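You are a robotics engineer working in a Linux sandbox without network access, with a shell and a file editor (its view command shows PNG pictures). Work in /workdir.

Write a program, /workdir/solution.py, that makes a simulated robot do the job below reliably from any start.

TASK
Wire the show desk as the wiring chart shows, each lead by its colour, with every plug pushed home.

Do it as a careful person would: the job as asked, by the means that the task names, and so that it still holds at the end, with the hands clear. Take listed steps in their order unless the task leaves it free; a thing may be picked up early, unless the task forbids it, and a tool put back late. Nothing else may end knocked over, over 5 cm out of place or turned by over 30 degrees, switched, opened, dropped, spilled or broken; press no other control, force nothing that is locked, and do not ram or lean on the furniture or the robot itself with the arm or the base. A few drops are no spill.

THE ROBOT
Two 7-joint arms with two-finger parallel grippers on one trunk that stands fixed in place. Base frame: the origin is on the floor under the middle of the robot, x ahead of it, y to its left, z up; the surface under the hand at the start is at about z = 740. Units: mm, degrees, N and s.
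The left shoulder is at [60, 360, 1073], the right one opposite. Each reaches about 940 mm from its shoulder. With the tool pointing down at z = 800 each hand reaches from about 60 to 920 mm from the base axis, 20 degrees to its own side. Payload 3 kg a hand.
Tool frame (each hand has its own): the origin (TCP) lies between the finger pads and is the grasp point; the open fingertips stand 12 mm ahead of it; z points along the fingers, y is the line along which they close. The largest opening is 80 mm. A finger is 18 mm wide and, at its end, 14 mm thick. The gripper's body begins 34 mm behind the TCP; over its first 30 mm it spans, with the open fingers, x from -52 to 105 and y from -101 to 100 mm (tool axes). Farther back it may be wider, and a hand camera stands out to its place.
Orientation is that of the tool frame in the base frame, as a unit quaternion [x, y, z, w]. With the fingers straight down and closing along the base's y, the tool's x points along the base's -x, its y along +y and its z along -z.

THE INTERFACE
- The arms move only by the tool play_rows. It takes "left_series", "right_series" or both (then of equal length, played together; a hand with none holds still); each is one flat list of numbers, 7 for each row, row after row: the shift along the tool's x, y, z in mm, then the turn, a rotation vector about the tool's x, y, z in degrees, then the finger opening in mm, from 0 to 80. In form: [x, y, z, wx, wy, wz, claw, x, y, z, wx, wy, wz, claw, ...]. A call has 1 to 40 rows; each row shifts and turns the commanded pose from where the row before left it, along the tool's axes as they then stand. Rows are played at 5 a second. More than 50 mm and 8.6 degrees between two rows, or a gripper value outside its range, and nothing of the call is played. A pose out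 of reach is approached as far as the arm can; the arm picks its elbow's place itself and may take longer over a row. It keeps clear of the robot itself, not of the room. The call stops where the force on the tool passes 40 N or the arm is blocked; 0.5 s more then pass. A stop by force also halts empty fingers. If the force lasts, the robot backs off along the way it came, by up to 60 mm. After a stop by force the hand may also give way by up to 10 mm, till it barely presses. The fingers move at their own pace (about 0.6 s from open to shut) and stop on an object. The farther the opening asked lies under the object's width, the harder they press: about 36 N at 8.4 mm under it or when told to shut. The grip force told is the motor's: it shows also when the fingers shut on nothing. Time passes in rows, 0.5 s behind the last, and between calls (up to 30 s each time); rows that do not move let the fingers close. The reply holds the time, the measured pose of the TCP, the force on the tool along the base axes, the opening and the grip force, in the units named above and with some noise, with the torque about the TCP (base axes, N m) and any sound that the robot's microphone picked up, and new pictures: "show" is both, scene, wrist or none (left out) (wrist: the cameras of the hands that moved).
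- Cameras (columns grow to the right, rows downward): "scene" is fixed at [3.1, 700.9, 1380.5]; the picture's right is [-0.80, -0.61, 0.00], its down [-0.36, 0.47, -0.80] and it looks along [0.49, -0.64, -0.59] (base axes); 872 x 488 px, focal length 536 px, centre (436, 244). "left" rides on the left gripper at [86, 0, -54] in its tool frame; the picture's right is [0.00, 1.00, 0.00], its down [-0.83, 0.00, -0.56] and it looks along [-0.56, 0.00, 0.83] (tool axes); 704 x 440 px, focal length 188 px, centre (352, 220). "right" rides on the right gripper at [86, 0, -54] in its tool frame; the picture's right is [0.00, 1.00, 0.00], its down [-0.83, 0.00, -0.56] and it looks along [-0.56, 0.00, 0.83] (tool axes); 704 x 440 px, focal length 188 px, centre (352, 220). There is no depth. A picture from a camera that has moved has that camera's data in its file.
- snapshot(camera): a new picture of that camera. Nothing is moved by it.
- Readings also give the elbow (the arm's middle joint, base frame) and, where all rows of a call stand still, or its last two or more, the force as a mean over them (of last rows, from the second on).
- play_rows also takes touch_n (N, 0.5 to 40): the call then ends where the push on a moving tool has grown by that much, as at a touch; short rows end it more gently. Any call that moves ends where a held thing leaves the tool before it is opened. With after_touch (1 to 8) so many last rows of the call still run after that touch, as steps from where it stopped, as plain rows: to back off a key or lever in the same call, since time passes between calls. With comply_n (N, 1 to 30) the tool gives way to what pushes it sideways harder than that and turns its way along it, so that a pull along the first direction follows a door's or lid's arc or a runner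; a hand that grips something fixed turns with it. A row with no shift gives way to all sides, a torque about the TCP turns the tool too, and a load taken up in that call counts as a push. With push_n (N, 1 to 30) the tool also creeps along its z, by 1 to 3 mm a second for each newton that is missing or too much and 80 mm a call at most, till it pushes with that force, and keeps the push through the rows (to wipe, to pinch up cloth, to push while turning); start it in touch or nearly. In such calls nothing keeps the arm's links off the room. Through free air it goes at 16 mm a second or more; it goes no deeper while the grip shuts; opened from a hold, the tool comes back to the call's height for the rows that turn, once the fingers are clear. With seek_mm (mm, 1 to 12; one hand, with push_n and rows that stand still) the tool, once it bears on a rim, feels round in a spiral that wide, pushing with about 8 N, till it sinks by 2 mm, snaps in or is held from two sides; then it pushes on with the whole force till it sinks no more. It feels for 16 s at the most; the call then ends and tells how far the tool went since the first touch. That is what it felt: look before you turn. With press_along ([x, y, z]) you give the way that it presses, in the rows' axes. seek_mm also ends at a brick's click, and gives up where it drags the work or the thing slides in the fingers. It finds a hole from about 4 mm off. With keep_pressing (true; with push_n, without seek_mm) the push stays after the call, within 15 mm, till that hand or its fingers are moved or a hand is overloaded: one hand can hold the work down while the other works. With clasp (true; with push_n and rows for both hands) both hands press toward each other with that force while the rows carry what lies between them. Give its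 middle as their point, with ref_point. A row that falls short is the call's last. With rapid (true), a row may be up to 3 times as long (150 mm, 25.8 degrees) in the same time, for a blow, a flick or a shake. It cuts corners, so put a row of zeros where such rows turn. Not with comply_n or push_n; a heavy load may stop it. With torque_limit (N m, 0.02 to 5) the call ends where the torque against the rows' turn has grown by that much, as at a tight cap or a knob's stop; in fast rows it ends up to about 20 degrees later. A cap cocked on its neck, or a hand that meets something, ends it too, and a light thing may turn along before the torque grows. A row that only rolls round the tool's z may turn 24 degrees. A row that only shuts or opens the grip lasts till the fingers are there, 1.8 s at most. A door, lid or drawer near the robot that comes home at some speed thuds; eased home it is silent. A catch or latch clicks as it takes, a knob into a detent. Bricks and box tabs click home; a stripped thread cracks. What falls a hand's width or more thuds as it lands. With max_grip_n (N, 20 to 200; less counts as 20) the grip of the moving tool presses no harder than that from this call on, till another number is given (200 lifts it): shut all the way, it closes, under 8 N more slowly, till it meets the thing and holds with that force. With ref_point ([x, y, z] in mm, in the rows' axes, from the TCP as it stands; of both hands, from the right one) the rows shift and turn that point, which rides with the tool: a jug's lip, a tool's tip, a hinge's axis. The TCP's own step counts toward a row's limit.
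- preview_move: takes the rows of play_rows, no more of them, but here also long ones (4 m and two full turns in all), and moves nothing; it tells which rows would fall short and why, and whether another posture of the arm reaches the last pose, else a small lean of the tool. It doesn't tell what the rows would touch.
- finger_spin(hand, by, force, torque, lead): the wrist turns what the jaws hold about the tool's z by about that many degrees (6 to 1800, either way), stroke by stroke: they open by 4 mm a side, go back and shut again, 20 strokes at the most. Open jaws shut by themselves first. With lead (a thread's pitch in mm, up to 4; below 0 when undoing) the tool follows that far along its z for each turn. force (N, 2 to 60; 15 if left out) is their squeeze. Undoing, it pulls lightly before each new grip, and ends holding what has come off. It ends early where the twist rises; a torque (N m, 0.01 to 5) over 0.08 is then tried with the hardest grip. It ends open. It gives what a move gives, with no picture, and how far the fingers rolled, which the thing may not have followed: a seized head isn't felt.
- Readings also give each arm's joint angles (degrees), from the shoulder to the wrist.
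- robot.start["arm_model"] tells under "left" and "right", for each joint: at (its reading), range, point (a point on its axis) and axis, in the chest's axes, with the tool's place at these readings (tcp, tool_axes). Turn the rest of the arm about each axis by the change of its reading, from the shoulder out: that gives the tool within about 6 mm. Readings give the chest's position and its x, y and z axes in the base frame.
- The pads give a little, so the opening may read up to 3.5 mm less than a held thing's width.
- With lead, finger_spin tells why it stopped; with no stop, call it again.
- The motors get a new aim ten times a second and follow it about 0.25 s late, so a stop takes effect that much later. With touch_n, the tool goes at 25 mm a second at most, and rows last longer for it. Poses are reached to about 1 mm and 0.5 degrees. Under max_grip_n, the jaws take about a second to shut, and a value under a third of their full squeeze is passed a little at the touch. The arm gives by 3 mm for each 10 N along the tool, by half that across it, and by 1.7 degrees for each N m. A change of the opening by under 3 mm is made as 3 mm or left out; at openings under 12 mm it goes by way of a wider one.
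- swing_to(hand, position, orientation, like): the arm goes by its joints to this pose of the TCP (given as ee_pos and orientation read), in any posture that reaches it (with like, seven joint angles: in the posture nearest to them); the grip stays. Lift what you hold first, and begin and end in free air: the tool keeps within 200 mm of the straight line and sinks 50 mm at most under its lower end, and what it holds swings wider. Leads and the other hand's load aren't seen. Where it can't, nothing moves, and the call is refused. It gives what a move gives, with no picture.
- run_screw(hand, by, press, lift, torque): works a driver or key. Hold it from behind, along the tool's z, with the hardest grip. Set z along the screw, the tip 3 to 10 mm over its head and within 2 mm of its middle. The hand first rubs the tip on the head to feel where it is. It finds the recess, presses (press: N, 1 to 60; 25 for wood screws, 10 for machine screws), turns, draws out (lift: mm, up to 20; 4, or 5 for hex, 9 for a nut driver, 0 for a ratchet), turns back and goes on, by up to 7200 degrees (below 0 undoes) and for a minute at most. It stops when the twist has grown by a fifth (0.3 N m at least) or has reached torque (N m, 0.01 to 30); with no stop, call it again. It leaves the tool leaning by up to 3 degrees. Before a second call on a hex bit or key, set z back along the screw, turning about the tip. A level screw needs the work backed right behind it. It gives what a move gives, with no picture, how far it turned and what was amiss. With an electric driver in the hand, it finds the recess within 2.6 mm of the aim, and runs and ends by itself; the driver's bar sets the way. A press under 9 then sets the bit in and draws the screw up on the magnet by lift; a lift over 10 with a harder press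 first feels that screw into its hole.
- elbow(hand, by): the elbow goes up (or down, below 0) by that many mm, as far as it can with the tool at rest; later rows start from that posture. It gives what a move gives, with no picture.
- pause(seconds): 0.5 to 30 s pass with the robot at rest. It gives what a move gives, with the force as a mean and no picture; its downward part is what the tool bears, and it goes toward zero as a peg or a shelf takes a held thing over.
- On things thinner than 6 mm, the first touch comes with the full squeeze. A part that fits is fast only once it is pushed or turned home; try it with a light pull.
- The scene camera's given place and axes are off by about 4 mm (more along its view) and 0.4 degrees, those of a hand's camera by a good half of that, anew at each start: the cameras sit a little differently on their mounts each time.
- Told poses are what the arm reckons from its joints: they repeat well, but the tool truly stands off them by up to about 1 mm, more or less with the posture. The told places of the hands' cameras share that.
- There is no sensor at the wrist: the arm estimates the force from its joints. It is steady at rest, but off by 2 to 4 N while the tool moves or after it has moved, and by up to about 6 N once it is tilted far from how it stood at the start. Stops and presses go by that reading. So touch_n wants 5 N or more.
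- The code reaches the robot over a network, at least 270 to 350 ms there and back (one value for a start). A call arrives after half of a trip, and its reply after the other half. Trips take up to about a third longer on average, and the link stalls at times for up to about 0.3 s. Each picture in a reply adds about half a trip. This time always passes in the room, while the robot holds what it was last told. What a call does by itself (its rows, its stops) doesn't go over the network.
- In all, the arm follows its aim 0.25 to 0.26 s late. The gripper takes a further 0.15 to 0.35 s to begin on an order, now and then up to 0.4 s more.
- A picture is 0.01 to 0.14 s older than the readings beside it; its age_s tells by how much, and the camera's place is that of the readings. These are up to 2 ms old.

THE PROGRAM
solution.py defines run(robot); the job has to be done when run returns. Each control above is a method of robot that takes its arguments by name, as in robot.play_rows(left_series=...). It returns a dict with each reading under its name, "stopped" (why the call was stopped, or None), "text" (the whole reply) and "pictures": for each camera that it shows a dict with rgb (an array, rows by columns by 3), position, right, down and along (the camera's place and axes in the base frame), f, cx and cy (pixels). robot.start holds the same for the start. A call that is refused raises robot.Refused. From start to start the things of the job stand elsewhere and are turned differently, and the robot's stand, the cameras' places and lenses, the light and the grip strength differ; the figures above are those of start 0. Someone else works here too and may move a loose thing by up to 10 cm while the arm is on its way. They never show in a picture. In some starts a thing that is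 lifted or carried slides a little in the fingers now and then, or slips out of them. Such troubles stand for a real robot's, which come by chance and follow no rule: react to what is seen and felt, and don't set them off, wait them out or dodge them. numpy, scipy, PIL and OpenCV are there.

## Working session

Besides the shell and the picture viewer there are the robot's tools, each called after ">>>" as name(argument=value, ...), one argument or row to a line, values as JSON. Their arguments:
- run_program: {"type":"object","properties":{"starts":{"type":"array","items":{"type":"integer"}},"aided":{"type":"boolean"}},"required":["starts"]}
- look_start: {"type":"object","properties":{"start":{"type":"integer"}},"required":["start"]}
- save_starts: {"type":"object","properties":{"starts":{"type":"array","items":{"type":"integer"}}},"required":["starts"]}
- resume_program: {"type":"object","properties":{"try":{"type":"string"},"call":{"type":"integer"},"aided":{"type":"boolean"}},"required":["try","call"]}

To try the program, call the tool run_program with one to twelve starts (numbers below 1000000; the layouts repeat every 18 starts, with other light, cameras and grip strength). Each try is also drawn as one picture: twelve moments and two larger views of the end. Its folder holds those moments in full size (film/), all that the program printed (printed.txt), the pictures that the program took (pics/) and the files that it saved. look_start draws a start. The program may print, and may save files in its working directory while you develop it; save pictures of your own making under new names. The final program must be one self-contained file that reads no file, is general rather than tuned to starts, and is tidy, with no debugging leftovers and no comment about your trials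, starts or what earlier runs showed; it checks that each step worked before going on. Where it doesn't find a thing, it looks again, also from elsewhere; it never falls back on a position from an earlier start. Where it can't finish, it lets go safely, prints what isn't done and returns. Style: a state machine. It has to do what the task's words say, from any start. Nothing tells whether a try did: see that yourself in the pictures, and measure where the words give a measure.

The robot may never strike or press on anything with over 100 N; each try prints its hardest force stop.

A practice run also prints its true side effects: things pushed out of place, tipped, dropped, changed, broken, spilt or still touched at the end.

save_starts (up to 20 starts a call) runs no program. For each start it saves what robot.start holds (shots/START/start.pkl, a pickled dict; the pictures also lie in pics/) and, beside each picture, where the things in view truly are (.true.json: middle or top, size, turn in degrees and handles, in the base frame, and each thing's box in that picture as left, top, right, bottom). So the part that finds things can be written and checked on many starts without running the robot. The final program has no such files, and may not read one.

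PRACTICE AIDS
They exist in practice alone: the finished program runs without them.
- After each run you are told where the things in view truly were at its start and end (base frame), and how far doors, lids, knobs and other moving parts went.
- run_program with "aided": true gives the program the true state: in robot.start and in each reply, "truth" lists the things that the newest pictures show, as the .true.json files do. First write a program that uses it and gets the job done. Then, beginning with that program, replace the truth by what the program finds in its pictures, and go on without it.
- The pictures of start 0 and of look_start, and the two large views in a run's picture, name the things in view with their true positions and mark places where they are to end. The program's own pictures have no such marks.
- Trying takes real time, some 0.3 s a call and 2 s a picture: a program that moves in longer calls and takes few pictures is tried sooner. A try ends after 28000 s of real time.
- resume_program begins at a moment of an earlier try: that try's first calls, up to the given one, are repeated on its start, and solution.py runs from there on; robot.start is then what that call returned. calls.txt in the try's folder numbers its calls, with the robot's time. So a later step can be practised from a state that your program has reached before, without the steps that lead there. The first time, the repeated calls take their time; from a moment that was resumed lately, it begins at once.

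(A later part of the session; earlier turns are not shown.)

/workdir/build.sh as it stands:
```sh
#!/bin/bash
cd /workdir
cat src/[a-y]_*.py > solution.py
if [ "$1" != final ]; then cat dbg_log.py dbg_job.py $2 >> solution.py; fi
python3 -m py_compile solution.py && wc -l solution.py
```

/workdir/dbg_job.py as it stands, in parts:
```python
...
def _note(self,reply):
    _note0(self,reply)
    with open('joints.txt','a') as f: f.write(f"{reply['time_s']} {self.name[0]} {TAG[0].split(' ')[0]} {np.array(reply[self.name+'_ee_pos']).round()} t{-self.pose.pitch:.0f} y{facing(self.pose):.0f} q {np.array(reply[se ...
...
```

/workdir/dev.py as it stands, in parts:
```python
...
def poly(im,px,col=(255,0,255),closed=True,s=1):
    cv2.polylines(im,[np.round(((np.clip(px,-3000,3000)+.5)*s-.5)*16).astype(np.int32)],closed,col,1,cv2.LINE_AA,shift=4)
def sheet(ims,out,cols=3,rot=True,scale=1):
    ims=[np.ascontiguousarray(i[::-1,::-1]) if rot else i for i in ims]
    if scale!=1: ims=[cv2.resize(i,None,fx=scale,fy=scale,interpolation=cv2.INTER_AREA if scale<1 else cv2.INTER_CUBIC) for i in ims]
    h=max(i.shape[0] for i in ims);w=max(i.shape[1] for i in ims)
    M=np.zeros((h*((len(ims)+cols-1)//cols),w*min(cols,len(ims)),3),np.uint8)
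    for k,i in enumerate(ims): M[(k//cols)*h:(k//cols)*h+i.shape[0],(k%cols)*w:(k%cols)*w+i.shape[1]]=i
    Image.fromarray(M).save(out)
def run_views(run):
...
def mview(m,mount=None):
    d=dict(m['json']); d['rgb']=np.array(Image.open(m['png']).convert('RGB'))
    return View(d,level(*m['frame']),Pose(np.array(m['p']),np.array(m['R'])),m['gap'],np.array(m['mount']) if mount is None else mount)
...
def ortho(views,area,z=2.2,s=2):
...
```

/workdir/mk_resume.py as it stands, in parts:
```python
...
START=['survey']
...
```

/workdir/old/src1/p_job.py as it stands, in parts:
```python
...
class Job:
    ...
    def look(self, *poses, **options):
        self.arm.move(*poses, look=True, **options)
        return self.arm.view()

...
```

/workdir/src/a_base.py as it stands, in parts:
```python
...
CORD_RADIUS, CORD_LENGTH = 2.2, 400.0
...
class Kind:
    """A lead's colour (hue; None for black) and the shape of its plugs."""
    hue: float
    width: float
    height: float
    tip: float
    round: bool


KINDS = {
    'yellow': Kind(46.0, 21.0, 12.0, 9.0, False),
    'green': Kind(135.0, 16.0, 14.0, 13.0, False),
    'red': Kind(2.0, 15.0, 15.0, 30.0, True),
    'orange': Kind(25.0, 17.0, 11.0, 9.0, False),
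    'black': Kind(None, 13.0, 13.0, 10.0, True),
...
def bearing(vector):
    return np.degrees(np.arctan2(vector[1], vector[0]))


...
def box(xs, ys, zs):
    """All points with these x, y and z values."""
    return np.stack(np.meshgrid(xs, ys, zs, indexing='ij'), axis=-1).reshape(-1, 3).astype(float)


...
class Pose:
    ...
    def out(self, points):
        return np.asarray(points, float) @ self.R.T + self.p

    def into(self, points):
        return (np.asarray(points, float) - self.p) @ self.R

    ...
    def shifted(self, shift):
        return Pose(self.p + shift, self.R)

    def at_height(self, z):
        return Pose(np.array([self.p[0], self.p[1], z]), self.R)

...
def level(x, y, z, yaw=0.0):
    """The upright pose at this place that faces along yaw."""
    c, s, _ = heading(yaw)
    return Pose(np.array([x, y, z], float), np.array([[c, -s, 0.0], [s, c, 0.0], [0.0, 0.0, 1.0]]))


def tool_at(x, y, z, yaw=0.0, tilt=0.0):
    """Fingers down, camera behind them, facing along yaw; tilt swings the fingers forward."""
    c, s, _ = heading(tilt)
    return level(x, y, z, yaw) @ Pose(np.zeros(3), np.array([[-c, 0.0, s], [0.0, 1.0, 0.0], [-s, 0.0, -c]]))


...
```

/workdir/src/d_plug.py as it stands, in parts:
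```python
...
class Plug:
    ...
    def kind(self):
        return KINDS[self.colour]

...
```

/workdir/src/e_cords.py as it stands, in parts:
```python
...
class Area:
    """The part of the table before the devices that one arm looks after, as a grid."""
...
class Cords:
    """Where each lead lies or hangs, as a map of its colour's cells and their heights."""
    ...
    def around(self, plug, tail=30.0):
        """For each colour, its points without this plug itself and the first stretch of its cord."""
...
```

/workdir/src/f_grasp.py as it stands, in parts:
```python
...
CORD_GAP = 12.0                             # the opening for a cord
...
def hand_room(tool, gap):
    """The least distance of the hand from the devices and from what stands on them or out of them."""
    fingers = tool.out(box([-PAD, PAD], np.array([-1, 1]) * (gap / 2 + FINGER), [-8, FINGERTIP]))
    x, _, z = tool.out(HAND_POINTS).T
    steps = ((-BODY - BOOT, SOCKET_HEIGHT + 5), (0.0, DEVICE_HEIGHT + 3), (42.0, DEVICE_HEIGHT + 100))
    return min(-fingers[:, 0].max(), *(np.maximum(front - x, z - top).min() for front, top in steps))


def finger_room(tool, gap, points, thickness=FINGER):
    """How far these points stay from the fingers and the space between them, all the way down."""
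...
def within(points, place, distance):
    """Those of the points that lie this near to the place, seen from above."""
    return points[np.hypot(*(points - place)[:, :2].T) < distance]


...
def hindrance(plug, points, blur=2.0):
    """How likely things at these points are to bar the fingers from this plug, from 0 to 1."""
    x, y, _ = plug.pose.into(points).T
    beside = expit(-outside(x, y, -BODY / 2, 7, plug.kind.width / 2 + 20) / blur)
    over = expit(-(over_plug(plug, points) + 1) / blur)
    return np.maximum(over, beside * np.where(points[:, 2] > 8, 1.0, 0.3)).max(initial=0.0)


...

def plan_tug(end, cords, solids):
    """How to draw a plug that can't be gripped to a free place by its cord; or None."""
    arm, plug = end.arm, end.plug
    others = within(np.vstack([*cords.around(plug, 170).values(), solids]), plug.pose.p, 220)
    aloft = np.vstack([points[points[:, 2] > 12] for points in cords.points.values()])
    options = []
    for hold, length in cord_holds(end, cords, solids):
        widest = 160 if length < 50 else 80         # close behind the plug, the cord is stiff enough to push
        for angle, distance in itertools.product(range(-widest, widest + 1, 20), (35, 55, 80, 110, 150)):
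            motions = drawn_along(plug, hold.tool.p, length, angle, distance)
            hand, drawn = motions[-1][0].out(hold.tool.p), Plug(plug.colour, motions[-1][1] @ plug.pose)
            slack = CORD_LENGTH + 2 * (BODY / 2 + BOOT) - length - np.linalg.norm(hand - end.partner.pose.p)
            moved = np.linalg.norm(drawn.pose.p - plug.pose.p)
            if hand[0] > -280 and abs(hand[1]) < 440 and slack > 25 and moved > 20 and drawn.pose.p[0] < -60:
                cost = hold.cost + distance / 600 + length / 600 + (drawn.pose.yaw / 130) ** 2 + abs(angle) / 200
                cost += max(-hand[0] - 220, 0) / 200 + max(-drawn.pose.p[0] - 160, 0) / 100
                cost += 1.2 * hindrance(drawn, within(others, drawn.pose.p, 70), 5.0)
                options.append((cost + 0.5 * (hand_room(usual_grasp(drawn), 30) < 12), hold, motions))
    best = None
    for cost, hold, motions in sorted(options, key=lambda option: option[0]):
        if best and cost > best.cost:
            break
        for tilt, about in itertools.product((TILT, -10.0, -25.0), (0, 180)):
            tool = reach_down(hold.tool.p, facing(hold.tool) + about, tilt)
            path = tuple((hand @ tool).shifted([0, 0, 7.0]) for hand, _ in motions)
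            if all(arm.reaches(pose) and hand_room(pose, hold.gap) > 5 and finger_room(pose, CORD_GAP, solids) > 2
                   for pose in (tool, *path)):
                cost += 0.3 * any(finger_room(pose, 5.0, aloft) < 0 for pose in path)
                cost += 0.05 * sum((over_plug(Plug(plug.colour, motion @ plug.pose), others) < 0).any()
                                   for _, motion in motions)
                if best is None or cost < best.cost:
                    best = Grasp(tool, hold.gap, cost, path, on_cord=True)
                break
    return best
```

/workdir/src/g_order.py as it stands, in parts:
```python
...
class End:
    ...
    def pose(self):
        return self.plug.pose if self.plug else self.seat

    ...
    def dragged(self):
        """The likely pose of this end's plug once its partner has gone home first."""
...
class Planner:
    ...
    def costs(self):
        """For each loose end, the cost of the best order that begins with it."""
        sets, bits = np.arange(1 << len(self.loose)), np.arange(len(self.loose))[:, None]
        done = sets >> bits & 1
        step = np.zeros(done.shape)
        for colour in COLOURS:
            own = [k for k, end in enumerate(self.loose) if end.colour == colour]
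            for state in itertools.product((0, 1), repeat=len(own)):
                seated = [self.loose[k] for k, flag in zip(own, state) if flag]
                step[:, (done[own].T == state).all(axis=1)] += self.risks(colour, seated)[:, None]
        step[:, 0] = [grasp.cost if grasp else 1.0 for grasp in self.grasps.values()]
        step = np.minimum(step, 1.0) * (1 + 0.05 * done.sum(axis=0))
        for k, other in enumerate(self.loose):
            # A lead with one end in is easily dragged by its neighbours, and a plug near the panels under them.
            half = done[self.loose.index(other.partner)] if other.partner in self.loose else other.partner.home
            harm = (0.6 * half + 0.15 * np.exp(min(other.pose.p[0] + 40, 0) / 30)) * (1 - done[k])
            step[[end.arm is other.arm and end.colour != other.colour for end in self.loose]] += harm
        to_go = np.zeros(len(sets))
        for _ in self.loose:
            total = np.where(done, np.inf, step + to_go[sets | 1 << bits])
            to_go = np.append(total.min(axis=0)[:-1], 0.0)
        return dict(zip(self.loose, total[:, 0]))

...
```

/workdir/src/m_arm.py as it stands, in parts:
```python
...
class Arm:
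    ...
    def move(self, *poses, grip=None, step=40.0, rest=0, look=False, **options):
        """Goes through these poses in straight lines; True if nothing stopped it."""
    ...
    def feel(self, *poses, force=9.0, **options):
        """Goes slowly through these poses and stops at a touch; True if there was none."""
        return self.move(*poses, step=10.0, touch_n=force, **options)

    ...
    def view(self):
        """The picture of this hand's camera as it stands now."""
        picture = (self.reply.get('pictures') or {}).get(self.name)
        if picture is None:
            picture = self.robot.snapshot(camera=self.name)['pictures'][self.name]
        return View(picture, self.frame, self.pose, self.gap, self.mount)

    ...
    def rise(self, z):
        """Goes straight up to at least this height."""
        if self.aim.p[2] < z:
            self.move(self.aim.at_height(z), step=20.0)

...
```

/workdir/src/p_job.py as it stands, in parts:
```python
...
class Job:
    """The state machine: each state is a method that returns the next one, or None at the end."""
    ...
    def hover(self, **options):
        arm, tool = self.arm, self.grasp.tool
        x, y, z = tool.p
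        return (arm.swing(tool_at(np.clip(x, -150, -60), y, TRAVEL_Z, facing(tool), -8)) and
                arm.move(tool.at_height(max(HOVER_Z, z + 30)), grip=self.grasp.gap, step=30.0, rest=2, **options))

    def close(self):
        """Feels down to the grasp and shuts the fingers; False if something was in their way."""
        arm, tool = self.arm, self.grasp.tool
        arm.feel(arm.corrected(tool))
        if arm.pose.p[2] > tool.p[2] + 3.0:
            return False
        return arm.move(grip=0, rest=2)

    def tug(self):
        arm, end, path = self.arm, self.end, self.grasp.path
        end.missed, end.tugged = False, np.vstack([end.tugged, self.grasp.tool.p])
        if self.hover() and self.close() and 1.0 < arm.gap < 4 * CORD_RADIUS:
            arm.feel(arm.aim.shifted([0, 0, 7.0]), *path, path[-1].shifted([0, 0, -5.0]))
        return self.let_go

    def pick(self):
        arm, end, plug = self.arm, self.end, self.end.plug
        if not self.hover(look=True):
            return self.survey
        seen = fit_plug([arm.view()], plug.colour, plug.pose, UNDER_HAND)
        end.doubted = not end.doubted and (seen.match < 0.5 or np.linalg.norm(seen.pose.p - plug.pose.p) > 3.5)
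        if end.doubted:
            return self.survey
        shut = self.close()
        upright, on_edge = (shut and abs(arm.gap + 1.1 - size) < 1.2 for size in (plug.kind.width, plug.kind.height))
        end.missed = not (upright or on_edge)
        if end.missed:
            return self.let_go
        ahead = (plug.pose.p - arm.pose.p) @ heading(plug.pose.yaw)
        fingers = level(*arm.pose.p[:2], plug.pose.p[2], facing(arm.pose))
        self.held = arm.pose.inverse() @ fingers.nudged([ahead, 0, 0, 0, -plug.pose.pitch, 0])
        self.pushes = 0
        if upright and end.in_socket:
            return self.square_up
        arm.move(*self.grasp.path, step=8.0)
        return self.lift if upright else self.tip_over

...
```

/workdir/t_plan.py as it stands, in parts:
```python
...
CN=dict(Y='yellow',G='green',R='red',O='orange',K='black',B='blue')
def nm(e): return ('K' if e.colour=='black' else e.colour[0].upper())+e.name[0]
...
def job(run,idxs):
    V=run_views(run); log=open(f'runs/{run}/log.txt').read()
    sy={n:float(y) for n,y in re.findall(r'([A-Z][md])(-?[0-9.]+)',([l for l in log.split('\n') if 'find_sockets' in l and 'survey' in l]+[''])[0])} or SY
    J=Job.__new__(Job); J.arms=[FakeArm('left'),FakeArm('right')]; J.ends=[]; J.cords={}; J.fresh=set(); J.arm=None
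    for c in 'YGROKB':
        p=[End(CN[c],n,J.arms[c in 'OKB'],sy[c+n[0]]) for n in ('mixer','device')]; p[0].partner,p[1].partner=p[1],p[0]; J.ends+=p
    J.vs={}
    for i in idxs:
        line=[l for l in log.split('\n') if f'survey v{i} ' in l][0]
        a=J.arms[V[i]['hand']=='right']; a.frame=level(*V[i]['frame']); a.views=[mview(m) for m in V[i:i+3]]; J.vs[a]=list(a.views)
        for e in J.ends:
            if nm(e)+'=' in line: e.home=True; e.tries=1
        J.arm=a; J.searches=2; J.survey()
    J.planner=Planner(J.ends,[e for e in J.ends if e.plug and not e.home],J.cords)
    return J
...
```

View /workdir/v/a.png

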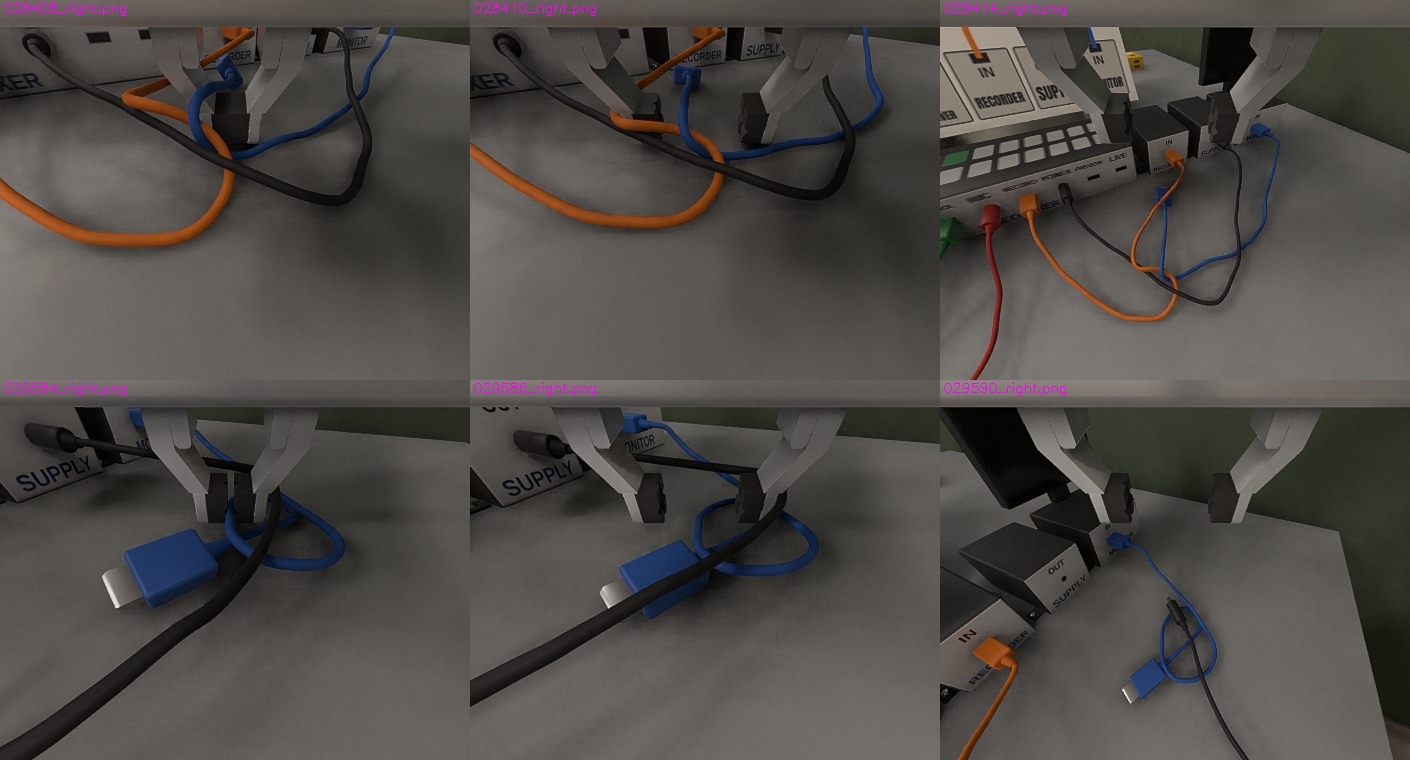

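```bash
cd /workdir && cp -r src old/src_027 && python3 - <<'EOF'
p='src/p_job.py'; s=open(p).read()
old=s[s.index("    def tug(self):"):s.index("    def pick(self):")]
new='''    def tug(self):
        arm, end, path = self.arm, self.end, self.grasp.path
        end.missed, end.tugged = False, np.vstack([end.tugged, self.grasp.tool.p])
        if self.hover() and self.close() and 1.0 < arm.gap < 4 * CORD_RADIUS:
            start = arm.aim.shifted([0, 0, 7.0])
            if not arm.feel(start, *path, path[-1].shifted([0, 0, -5.0])):
                # A cord may have been drawn taut round the fingers.
                back = start.p - arm.pose.p
                arm.feel(arm.aim.shifted(back * 30 / max(np.linalg.norm(back), 30)), force=15.0)
        return self.shed

    def shed(self):
        """Opens the fingers as wide as there is room for, since a cord between them would hang on a pad."""
        arm, solids = self.arm, self.planner.solids(self.end)
        gaps = [gap for gap in (20, 28, 36) if min(finger_room(arm.pose, gap, solids), hand_room(arm.pose, gap)) > 2]
        arm.move(grip=max([arm.gap + 6, CORD_GAP, *gaps]), rest=2)
        return self.let_go

'''
s=s.replace(old,new); open(p,'w').write(s)
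p='src/g_order.py'; s=open(p).read()
old='''            harm = (0.6 * half + 0.15 * np.exp(min(other.pose.p[0] + 40, 0) / 30)) * (1 - done[k])
            step[[end.arm is other.arm and end.colour != other.colour for end in self.loose]] += harm
'''
new='''            harm = 0.6 * half + 0.15 * np.exp(min(other.pose.p[0] + 40, 0) / 30) + 0.06 * other.plug.kind.topples
            step[[end.arm is other.arm and end.colour != other.colour for end in self.loose]] += harm * (1 - done[k])
'''
assert old in s; s=s.replace(old,new); open(p,'w').write(s)
p='src/a_base.py'; s=open(p).read()
old='''    round: bool

'''
new='''    round: bool

    @property
    def topples(self):
        """Whether such a plug readily rolls onto its edge when it is dragged."""
        return not self.round and self.height > 0.8 * self.width

'''
assert old in s; s=s.replace(old,new,1); open(p,'w').write(s)
EOF
cat > exp_shed.py <<'EOF'
def _shed(self):
    arm=self.arm
    def show(tag):
        r=self.robot.play_rows(right_series=[0,0,0,0,0,0,arm.grip],show='wrist'); arm._note(r); arm.view()
        print(tag,arm.pose.p.round(),arm.reply['right_force'],arm.gap)
    arm.grip=0
    back=np.array([-79,-210,21.3])-arm.pose.p
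    print(arm.feel(arm.aim.shifted(back * 30 / max(np.linalg.norm(back), 30)), force=15.0)); show('back')
    arm.move(grip=36,rest=2); show('open')
    arm.rise(90); show('90')
    arm.look(tool_at(-45,-360,160,tilt=-18))
    return None
Job.shed=_shed; START[0]='shed'
EOF
python3 mk_resume.py 021_start66 1219.4 exp_shed.py
```

```text
1610 solution.py
['520 1219.4 s play_rows\n'] ['Bd', 'Gd', 'Gm', 'Kd', 'Km', 'Od', 'Om', 'Rd', 'Rm', 'Yd', 'Ym'] r
```

>>> resume_program(
  try="021_start66",
  call=520,
  aided=true,
)

```text
start 66: the program ran to its end; ended at 1232 s after 8 calls; force stops 2, the hardest at 73 N; side effects: sd black lead is still touched; picture: runs/030_start66/film.png
truly, at the start (base frame, mm): yellow lead middle [410.0, 52.0, 743.0]; yellow plug middle [527.0, 103.0, 746.0], turned -80.0 degrees; yellow plug middle [537.0, 44.0, 746.0], turned -80.0 degrees; green lead middle [433.0, 206.0, 743.0]; green plug middle [560.0, 231.0, 747.0], turned -92.0 degrees; green plug middle [558.0, 171.0, 747.0], turned -92.0 degrees; red lead middle [512.0, -8.0, 743.0]; red plug middle [641.0, 16.0, 747.0], turned -93.0 degrees; red plug middle [638.0, -44.0, 747.0], turned -92.0 degrees; orange lead middle [408.0, -290.0, 743.0]; orange plug middle [513.0, -217.0, 745.0], turned -69.0 degrees; orange plug middle [535.0, -273.0, 745.0], turned -70.0 degrees; black lead middle [443.0, -123.0, 743.0]; black plug middle [566.0, -85.0, 746.0], turned -86.0 degrees; black plug middle [570.0, -145.0, 746.0], turned -86.0 degrees; blue lead middle [401.0, -348.0, 743.0]
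truly, at the end (base frame, mm): yellow lead middle [577.0, 156.0, 754.0]; yellow plug middle [680.0, 297.0, 772.0], turned -89.0 degrees; yellow plug middle [680.0, 40.0, 772.0], turned -89.0 degrees; green lead middle [574.0, 130.0, 756.0]; green plug middle [682.0, 251.0, 772.0], turned -90.0 degrees; green plug middle [682.0, 2.0, 772.0], turned -91.0 degrees; red lead middle [583.0, 40.0, 755.0]; red plug middle [691.0, 160.0, 772.0], turned -90.0 degrees; red plug middle [691.0, -36.0, 772.0], turned -90.0 degrees; orange lead middle [646.0, -179.0, 796.0]; orange plug middle [680.0, -74.0, 772.0], turned -90.0 degrees; orange plug middle [681.0, -265.0, 772.0], turned -90.0 degrees; black lead middle [640.0, -295.0, 821.0]; black plug middle [680.0, -114.0, 773.0], turned -83.0 degrees; black plug middle [680.0, -355.0, 773.0], turned -88.0 degrees; blue lead middle [565.0, -370.0, 753.0]
True
back [-118. -242.   21.] [-1.4, -1.2, -0.3] 3.0
open [-118. -242.   21.] [-1.0, -1.1, -0.2] 35.9
90 [-117. -242.   89.] [3.5, -0.6, -4.8] 35.3
left: ['Bm']
```

```bash
cd /workdir && cat runs/030_start66/log.txt | cut -c1-200; python3 - <<'EOF'
import cv2,glob,numpy as np
ims=[]
for r in ('030',):
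    fs=sorted(glob.glob(f'/workdir/runs/{r}_start66/pics/*right.png'))[-4:]
    for f in fs:
        im=np.ascontiguousarray(cv2.imread(f)[::-1,::-1][20:300,190:520]); im=cv2.resize(im,None,fx=2,fy=2,interpolation=cv2.INTER_CUBIC)
        cv2.putText(im,r+f.split('/')[-1],(3,12),0,0.45,(255,0,255),1)
        ims.append(im)
cv2.imwrite('/workdir/v/a.png',np.vstack([np.hstack(ims[i:i+2]) for i in range(0,len(ims),2)]))
EOF
```

```text
1219.4 _restore -> _shed
     ! 1230.9 [ -53.7 -287.3  122.2] F [3.5, 23.1, -9.0] gap 31.7 ['stopped (right hand): the force on the tool passed its limit at 73 N (the readings are from after the stop); ']
     ! 1232.2 [ -52.2 -279.   124.7] F [0.7, 14.9, -7.6] gap 37.4 ['stopped in row 3 (right hand): the force on the tool passed its limit at 55 N (the readings are from after the stop); ']
1232.2 _shed -> None
END ['Bm']
```

View /workdir/v/a.png

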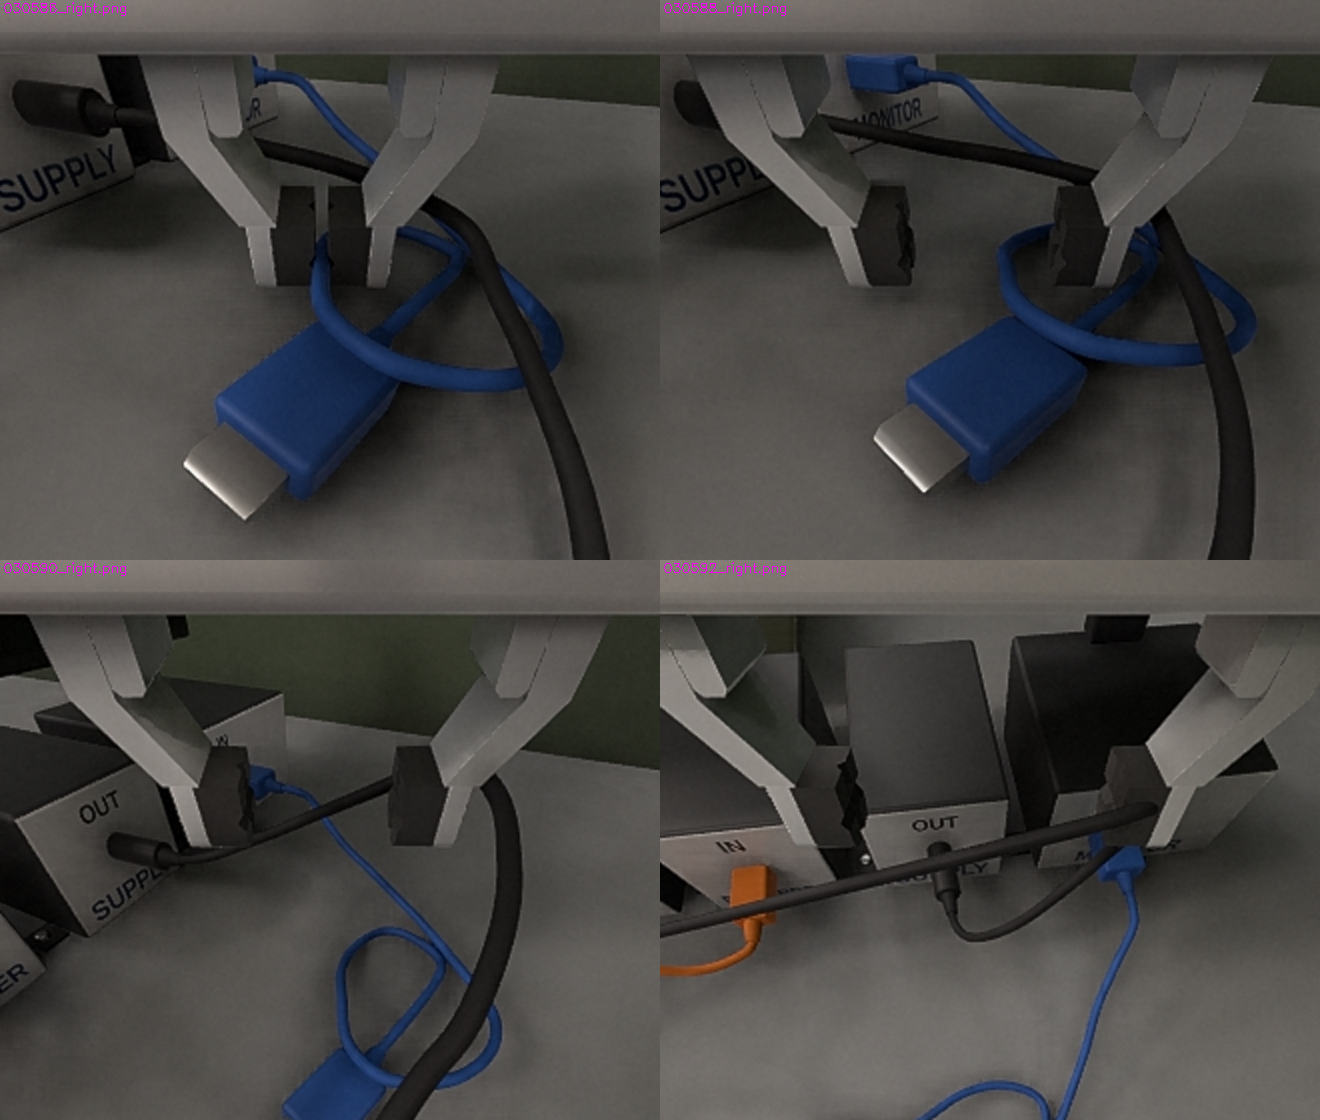

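```bash
cd /workdir && cat > t_tugs2.py <<'EOF'
from t_plan import *
import glob
rows=[]
for r in sorted(glob.glob('runs/01[57]_*')+glob.glob('runs/021_*')):
    run=r[5:]; L=[l for l in open(r+'/log.txt').read().split('\n')]
    V=None
    for k,l in enumerate(L):
        m=re.match(r'([0-9.]+) choose ([A-Z][md]) try(\d+) at \[([^]]*)\] yaw (\S+) tilt (\S+) gap (\S+) cost (\S+) TUG to \[([^]]*)\]',l)
        if not m: continue
        n=m.group(2); a=np.array(m.group(4).split(),float); b=np.array(m.group(9).split(),float)
        side='YGR' if n[0] in 'YGR' else 'OKB'
        prev=[x for x in L[:k] if ' survey v' in x and n in x][-1]; vi=int(re.search(r'survey v(\d+)',prev).group(1))
        V=V or run_views(run)
        C=Cords([mview(x) for x in V[vi:vi+3]],Area(1 if n[0] in 'YGR' else -1))
        pts=np.vstack([p for c,p in C.points.items() if c!=CN[n[0]] and (c!='black' or side=='OKB')]); 
        d=np.linalg.norm((b-a)[:2]); first={}
        for h in (9,12,16):
            al=pts[pts[:,2]>h]; first[h]=0
            for s in np.arange(5,d,5):
                p=a+(b-a)*s/d
                if (np.hypot(*(al-p)[:,:2].T)<12).sum()>3: first[h]=d-s; break
        j=next(j for j in range(k,len(L)) if ' tug tcp' in L[j])
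        end=np.array(re.search(r'tcp \[([^]]*)\]',L[j]).group(1).split(),float); gap=float(re.search(r'gap (\S+)',L[j]).group(1))
        nxt=next((x for x in L[j:] if ' survey v' in x and '-> choose' in x),''); ch=next((x for x in L[j:] if ' choose ' in x and ' try' in x),'')
        lost=[e for e in re.findall(r'([A-Z][md])=',prev) if e+'=' not in nxt]
        res='nogrip' if not 1<gap<8.8 else 'touch@%.0f'%np.linalg.norm((end-a)[:2]) if np.linalg.norm((end-b)[:2])>6 else 'full'
        free=n+':X' not in ch.split('|')[-1]
        print(run[:3],run[9:],n,'c%s'%m.group(8),'d%.0f'%d,'past',*['%.0f'%first[h] for h in first],res,'FREE' if free else '-',*lost,flush=True)
EOF
timeout 560 python3 t_tugs2.py > v/tugs2.txt; wc -l v/tugs2.txt; sort -k8,8n v/tugs2.txt | awk '{$1="";$6="";print}' | column -c 200
```

```text
133 v/tugs2.txtbash: column: command not found
```

```bash
cd /workdir && sort -k8,8n v/tugs2.txt | awk '{$1="";$6="";print}' | paste - - | cut -c1-130
```

```text
 19 Kd c1.28 d80  0 0 0 full FREE	 20 Km c0.66 d150  0 0 0 full FREE
 21 Rd c0.66 d80  0 0 0 full FREE	 23 Gd c0.52 d80  0 0 0 full FREE
 23 Km c0.60 d150  0 0 0 full FREE	 23 Rd c1.88 d150  0 0 0 touch@111 FREE
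 23 Rm c1.69 d80  0 0 0 full FREE	 23 Ym c1.46 d55  0 0 0 full -
 23 Ym c1.83 d110  0 0 0 full -	 23 Ym c2.56 d35  0 0 0 full -
 23 Ym c2.82 d55  0 0 0 full FREE	 24 Gd c1.24 d80  0 0 0 full FREE
 24 Gd c1.60 d35  0 0 0 full -	 24 Gd c1.68 d35  0 0 0 full -
 24 Gd c2.13 d110  0 0 0 full -	 24 Rd c0.26 d110  0 0 0 full FREE
 25 Gm c1.48 d150  0 0 0 full -	 25 Km c2.86 d110  0 0 0 full FREE
 28 Od c1.27 d55  0 0 0 full FREE	 28 Om c1.27 d55  0 0 0 full FREE
 30 Km c1.30 d110  0 0 0 full FREE	 31 Bm c1.22 d150  0 0 0 full FREE
 31 Bm c1.75 d35  0 0 0 full -	 34 Kd c0.23 d80  0 0 0 full FREE
 34 Od c1.05 d80  0 0 0 full FREE	 34 Od c1.30 d150  0 0 0 full -
 36 Gm c1.37 d110  0 0 0 full FREE	 41 Gd c0.54 d110  0 0 0 full FREE
 41 Km c0.69 d150  0 0 0 full FREE	 41 Rd c1.19 d55  0 0 0 full FREE
 41 Ym c1.32 d150  0 0 0 full -	 41 Ym c2.14 d35  0 0 0 full -
 41 Ym c2.53 d35  0 0 0 full -	 41 Ym c3.20 d110  0 0 0 full FREE
 42 Gd c0.91 d35  0 0 0 full FREE	 42 Gd c1.07 d150  0 0 0 full -
 42 Od c1.26 d80  0 0 0 full FREE	 42 Od c1.29 d150  0 0 0 full -
 43 Gd c0.67 d35  0 0 0 full FREE Yd	 43 Gd c0.81 d35  0 0 0 full FREE
 43 Gd c1.23 d35  0 0 0 full - Yd	 43 Gd c3.96 d110  105 0 0 nogrip -
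 43 Gm c1.36 d150  0 0 0 full - Yd	 43 Gm c1.49 d110  0 0 0 full -
 43 Gm c1.77 d150  0 0 0 full -	 43 Gm c3.58 d80  0 0 0 full -
 43 Kd c0.24 d55  0 0 0 full FREE	 43 Km c0.77 d110  0 0 0 full FREE
 43 Km c0.79 d150  0 0 0 full FREE	 44 Bm c1.08 d80  0 0 0 full FREE
 44 Gd c1.57 d150  0 0 0 full FREE	 45 Gd c1.03 d35  0 0 0 full FREE
 45 Gd c1.38 d55  0 0 0 full -	 45 Gd c2.21 d150  0 0 0 full -
 45 Od c1.30 d110  0 0 0 full -	 45 Od c1.46 d110  0 0 0 full FREE
 47 Om c0.83 d150  0 0 0 touch@101 FREE Km Kd	 47 Om c1.23 d110  0 0 0 full FREE
 47 Ym c1.04 d80  0 0 0 full FREE	 47 Ym c1.42 d110  0 0 0 full -
 48 Bm c0.96 d80  55 0 0 touch@28 - Kd	 48 Bm c2.09 d110  80 0 0 touch@34 - Km
 48 Gd c2.15 d110  0 0 0 full FREE	 48 Km c0.68 d150  0 0 0 full FREE
 50 Gd c1.06 d150  0 0 0 full FREE	 50 Km c0.67 d110  0 0 0 full FREE
 50 Km c2.52 d150  0 0 0 nogrip -	 50 Rd c1.18 d110  0 0 0 full FREE
 50 Rd c1.86 d35  0 0 0 full -	 51 Gd c1.30 d110  0 0 0 full FREE
 52 Gd c1.24 d80  0 0 0 full FREE	 52 Kd c0.23 d80  0 0 0 full FREE
 52 Od c1.37 d110  0 0 0 full FREE	 53 Yd c0.94 d80  0 0 0 touch@49 FREE Gm
 45 Gd c0.91 d80  0 0 0 full FREE	 45 Gd c1.43 d150  0 0 0 full -
 45 Gd c2.03 d80  0 0 0 full -	 45 Od c1.32 d110  0 0 0 full FREE
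 47 Od c1.50 d55  0 0 0 full FREE	 47 Ym c1.20 d110  0 0 0 full FREE
 47 Ym c1.46 d110  0 0 0 full -	 54 Gm c1.26 d110  0 0 0 full FREE
 54 Gm c1.42 d110  0 0 0 full -	 55 Gd c1.70 d35  0 0 0 full -
 55 Gd c1.84 d150  0 0 0 full -	 55 Gd c2.06 d80  0 0 0 full -
 55 Gm c1.34 d80  0 0 0 touch@8 - Yd	 55 Gm c3.01 d110  0 0 0 nogrip -
 55 Kd c1.20 d80  0 0 0 full FREE	 56 Km c0.71 d110  0 0 0 full FREE
 57 Rd c0.64 d55  0 0 0 full FREE	 59 Gd c0.53 d80  0 0 0 full FREE
 59 Km c0.67 d150  0 0 0 full FREE	 59 Ym c1.28 d110  0 0 0 full -
 59 Ym c1.50 d110  0 0 0 full FREE	 59 Ym c1.96 d35  0 0 0 full -
 59 Ym c2.11 d110  105 0 0 full FREE	 61 Gm c2.54 d80  0 0 0 touch@71 -
 61 Gm c2.66 d80  75 0 0 full FREE	 61 Gm c2.79 d80  75 0 0 touch@10 - Yd Gd
 61 Km c1.14 d80  0 0 0 full FREE	 61 Km c2.80 d110  0 0 0 full -
 66 Bm c0.93 d150  0 0 0 full FREE	 66 Bm c1.39 d150  130 0 0 touch@117 - Od
 66 Bm c1.58 d80  0 0 0 touch@74 - Kd Bd	 66 Bm c1.90 d80  0 0 0 nogrip - Od Bd
 66 Gd c1.17 d110  0 0 0 full FREE	 66 Gd c2.16 d150  0 0 0 full - Gm
 66 Km c0.67 d150  0 0 0 full FREE	 68 Gd c1.35 d150  0 0 0 full FREE
 68 Gm c1.83 d80  0 0 0 touch@15 FREE	 68 Gm c1.91 d80  0 0 0 touch@16 FREE
 68 Km c0.54 d110  0 0 0 full FREE	 68 Rd c0.91 d55  0 0 0 full FREE
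 68 Rd c1.14 d110  0 0 0 full -	 69 Gd c1.18 d110  0 0 0 full FREE
 48 Bm c1.08 d55  5 5 5 full FREE	 61 Om c1.47 d110  25 25 25 nogrip -
 48 Bm c1.80 d110  50 50 0 touch@93 - Od	 43 Gd c3.80 d110  105 105 0 nogrip -
 43 Gm c3.65 d110  105 105 0 nogrip -	 50 Km c2.22 d110  105 105 105 touch@99 - Om Od
 50 Km c2.31 d110  105 105 105 touch@12 -	 55 Gd c3.49 d110  105 105 105 nogrip FREE
 61 Gm c2.21 d110  105 105 0 touch@10 - Yd	 61 Gm c2.94 d110  105 105 0 touch@47 -
 68 Km c2.26 d110  105 105 105 touch@8 - Om	 68 Km c2.48 d110  105 105 105 touch@13 - Om
 48 Bm c2.57 d150  125 125 0 touch@63 - Km Kd	 43 Gm c2.63 d150  130 130 130 full FREE
 66 Bm c2.47 d150  130 130 130 touch@80 FREE	 42 Gd c2.54 d150  145 145 145 touch@67 - Yd
 68 Km c2.77 d150  145 145 145 full -	
```

```bash
cd /workdir && python3 - <<'EOF'
p='src/f_grasp.py'; s=open(p).read()
old='''def plan_tug(end, cords, solids):
    """How to draw a plug that can't be gripped to a free place by its cord; or None."""
    arm, plug = end.arm, end.plug
    others = within(np.vstack([*cords.around(plug, 170).values(), solids]), plug.pose.p, 220)
    aloft = np.vstack([points[points[:, 2] > 12] for points in cords.points.values()])
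'''
new='''def pushed_along(start, goal, points):
    """How far the fingers push the first of these points that they meet on their way from start to goal."""
    x, y, _ = level(*start, bearing(goal - start)).into(points).T
    met = np.sort(x[(x > 0) & (np.abs(y) < 12)])[3:4]       # past a few stray ones
    return np.max(np.linalg.norm(goal - start) + 12 - met, initial=0.0)


def plan_tug(end, cords, solids):
    """How to draw a plug that can't be gripped to a free place by its cord; or None."""
    arm, plug = end.arm, end.plug
    others = within(np.vstack([*cords.around(plug, 170).values(), solids]), plug.pose.p, 220)
    aloft = np.vstack([points[points[:, 2] > 9] for colour, points in cords.points.items() if colour != plug.colour])
'''
assert old in s; s=s.replace(old,new)
old='''                cost += 1.2 * hindrance(drawn, within(others, drawn.pose.p, 70), 5.0)
'''
new=old+'''                cost += min(pushed_along(hold.tool.p, hand, aloft) / 70, 1.2)
'''
assert old in s; s=s.replace(old,new)
old='''                cost += 0.3 * any(finger_room(pose, 5.0, aloft) < 0 for pose in path)
'''
assert old in s; s=s.replace(old,'')
open(p,'w').write(s)
EOF
cat > t_tugs3.py <<'EOF'
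from t_plan import *
import glob
ims=[]
for run,ts in [a.split(':') for a in sys.argv[1:]]:
    L=open(f'runs/{run}/log.txt').read().split('\n')
    for k,l in enumerate(L):
        m=re.match(r'([0-9.]+) choose ([A-Z][md]) try(\d+) at \[([^]]*)\] yaw (\S+) tilt (\S+) gap (\S+) cost (\S+) TUG to \[([^]]*)\]',l)
        if not m or m.group(8) not in ts.split(','): continue
        n=m.group(2); a=np.array(m.group(4).split(),float); b=np.array(m.group(9).split(),float)
        prev=[x for x in L[:k] if ' survey v' in x and n in x][-1]; vi=int(re.search(r'survey v(\d+)',prev).group(1))
        J=job(run,[vi]); e=[e for e in J.ends if nm(e)==n][0]
        if not e.plug: continue
        g=plan_tug(e,J.cords[e.arm],J.planner.solids(e))
        im,f=ortho(J.vs[e.arm],Area(e.arm.side),s=1.1)
        poly(im,f(e.pose.out([[-14,-8,0],[14,-8,0],[22,0,0],[14,8,0],[-14,8,0]])),(255,255,255))
        poly(im,f(np.array([a*[1,1,0],b*[1,1,0]])),(255,0,255),False)
        if g:
            poly(im,f(np.array([g.tool.p]+[p.p for p in g.path])*[1,1,0]),(0,255,255),False)
            poly(im,f(g.tool.at_height(0).out(box([-4,4],[-4,4],[0])[[0,1,3,2]])),(0,255,255))
        im=np.ascontiguousarray(im[:,100:570] if e.arm.side>0 else im[:,180:650])
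        cv2.putText(im,f'{run} {n} {m.group(8)} -> {g and g.cost:.2f}',(3,12),0,.45,(255,0,255),1); ims.append(im)
sheet(ims,'v/a.png',3,rot=False)
EOF
python3 t_tugs3.py 017_start48:0.96,2.09,2.57 021_start66:1.39,2.47 021_start68:2.26,2.48 021_start61:2.21,2.94,2.79 017_start42:2.54 017_start50:2.22
```

```text
(no output)
```

View /workdir/v/a.png

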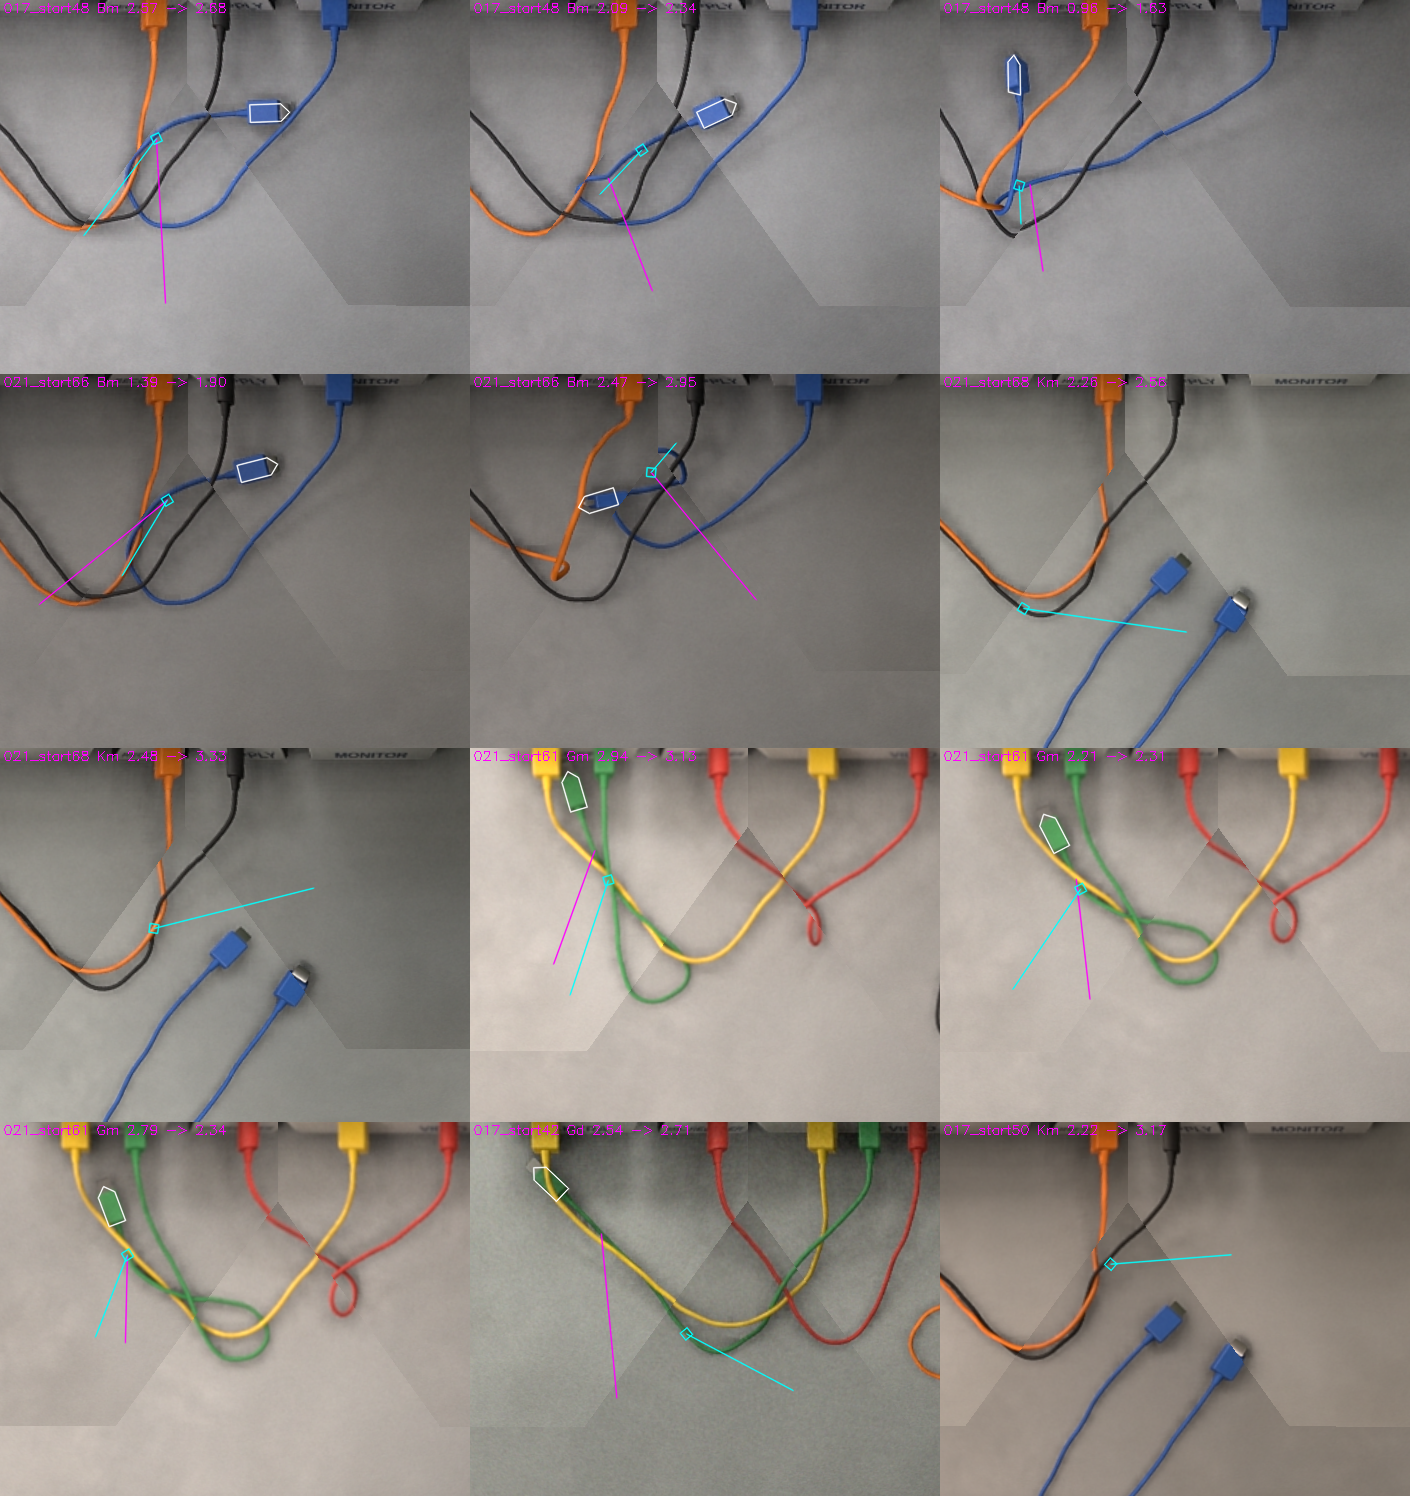

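```bash
cd /workdir && python3 - <<'EOF'
p='src/p_job.py'; s=open(p).read()
old=s[s.index("    def tug(self):"):s.index("    def pick(self):")]
new='''    def tug(self):
        arm, end = self.arm, self.end
        end.missed, end.tugged = False, np.vstack([end.tugged, self.grasp.tool.p])
        if not (self.hover() and self.close() and 1.0 < arm.gap < 4 * CORD_RADIUS):
            return self.shed
        start = arm.aim.shifted([0, 0, 7.0])
        if arm.feel(start, *self.grasp.path):
            arm.feel(arm.aim.shifted([0, 0, -5.0]))
        else:
            # A cord that has been drawn taut round the fingers would rise with them.
            back = start.p - arm.pose.p
            arm.feel(arm.aim.shifted(back * 40 / max(np.linalg.norm(back), 40)), force=15.0)
        return self.let_go

    def shed(self):
        """Opens the fingers as wide as there is room for, since a cord between them would hang on a pad."""
        arm, solids = self.arm, self.planner.solids(self.end)
        gaps = [gap for gap in (24, 32, 40) if min(finger_room(arm.pose, gap, solids), hand_room(arm.pose, gap)) > 2]
        arm.move(grip=max([arm.gap + 6, CORD_GAP, *gaps]), rest=2)
        return self.let_go

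'''
s=s.replace(old,new); open(p,'w').write(s)
EOF
./build.sh; python3 -c "print([(n,n%18) for n in (72,73,74,76,78,79,80,84,86,87,91,97)])"
```

```text
1594 solution.py
[(72, 0), (73, 1), (74, 2), (76, 4), (78, 6), (79, 7), (80, 8), (84, 12), (86, 14), (87, 15), (91, 1), (97, 7)]
```

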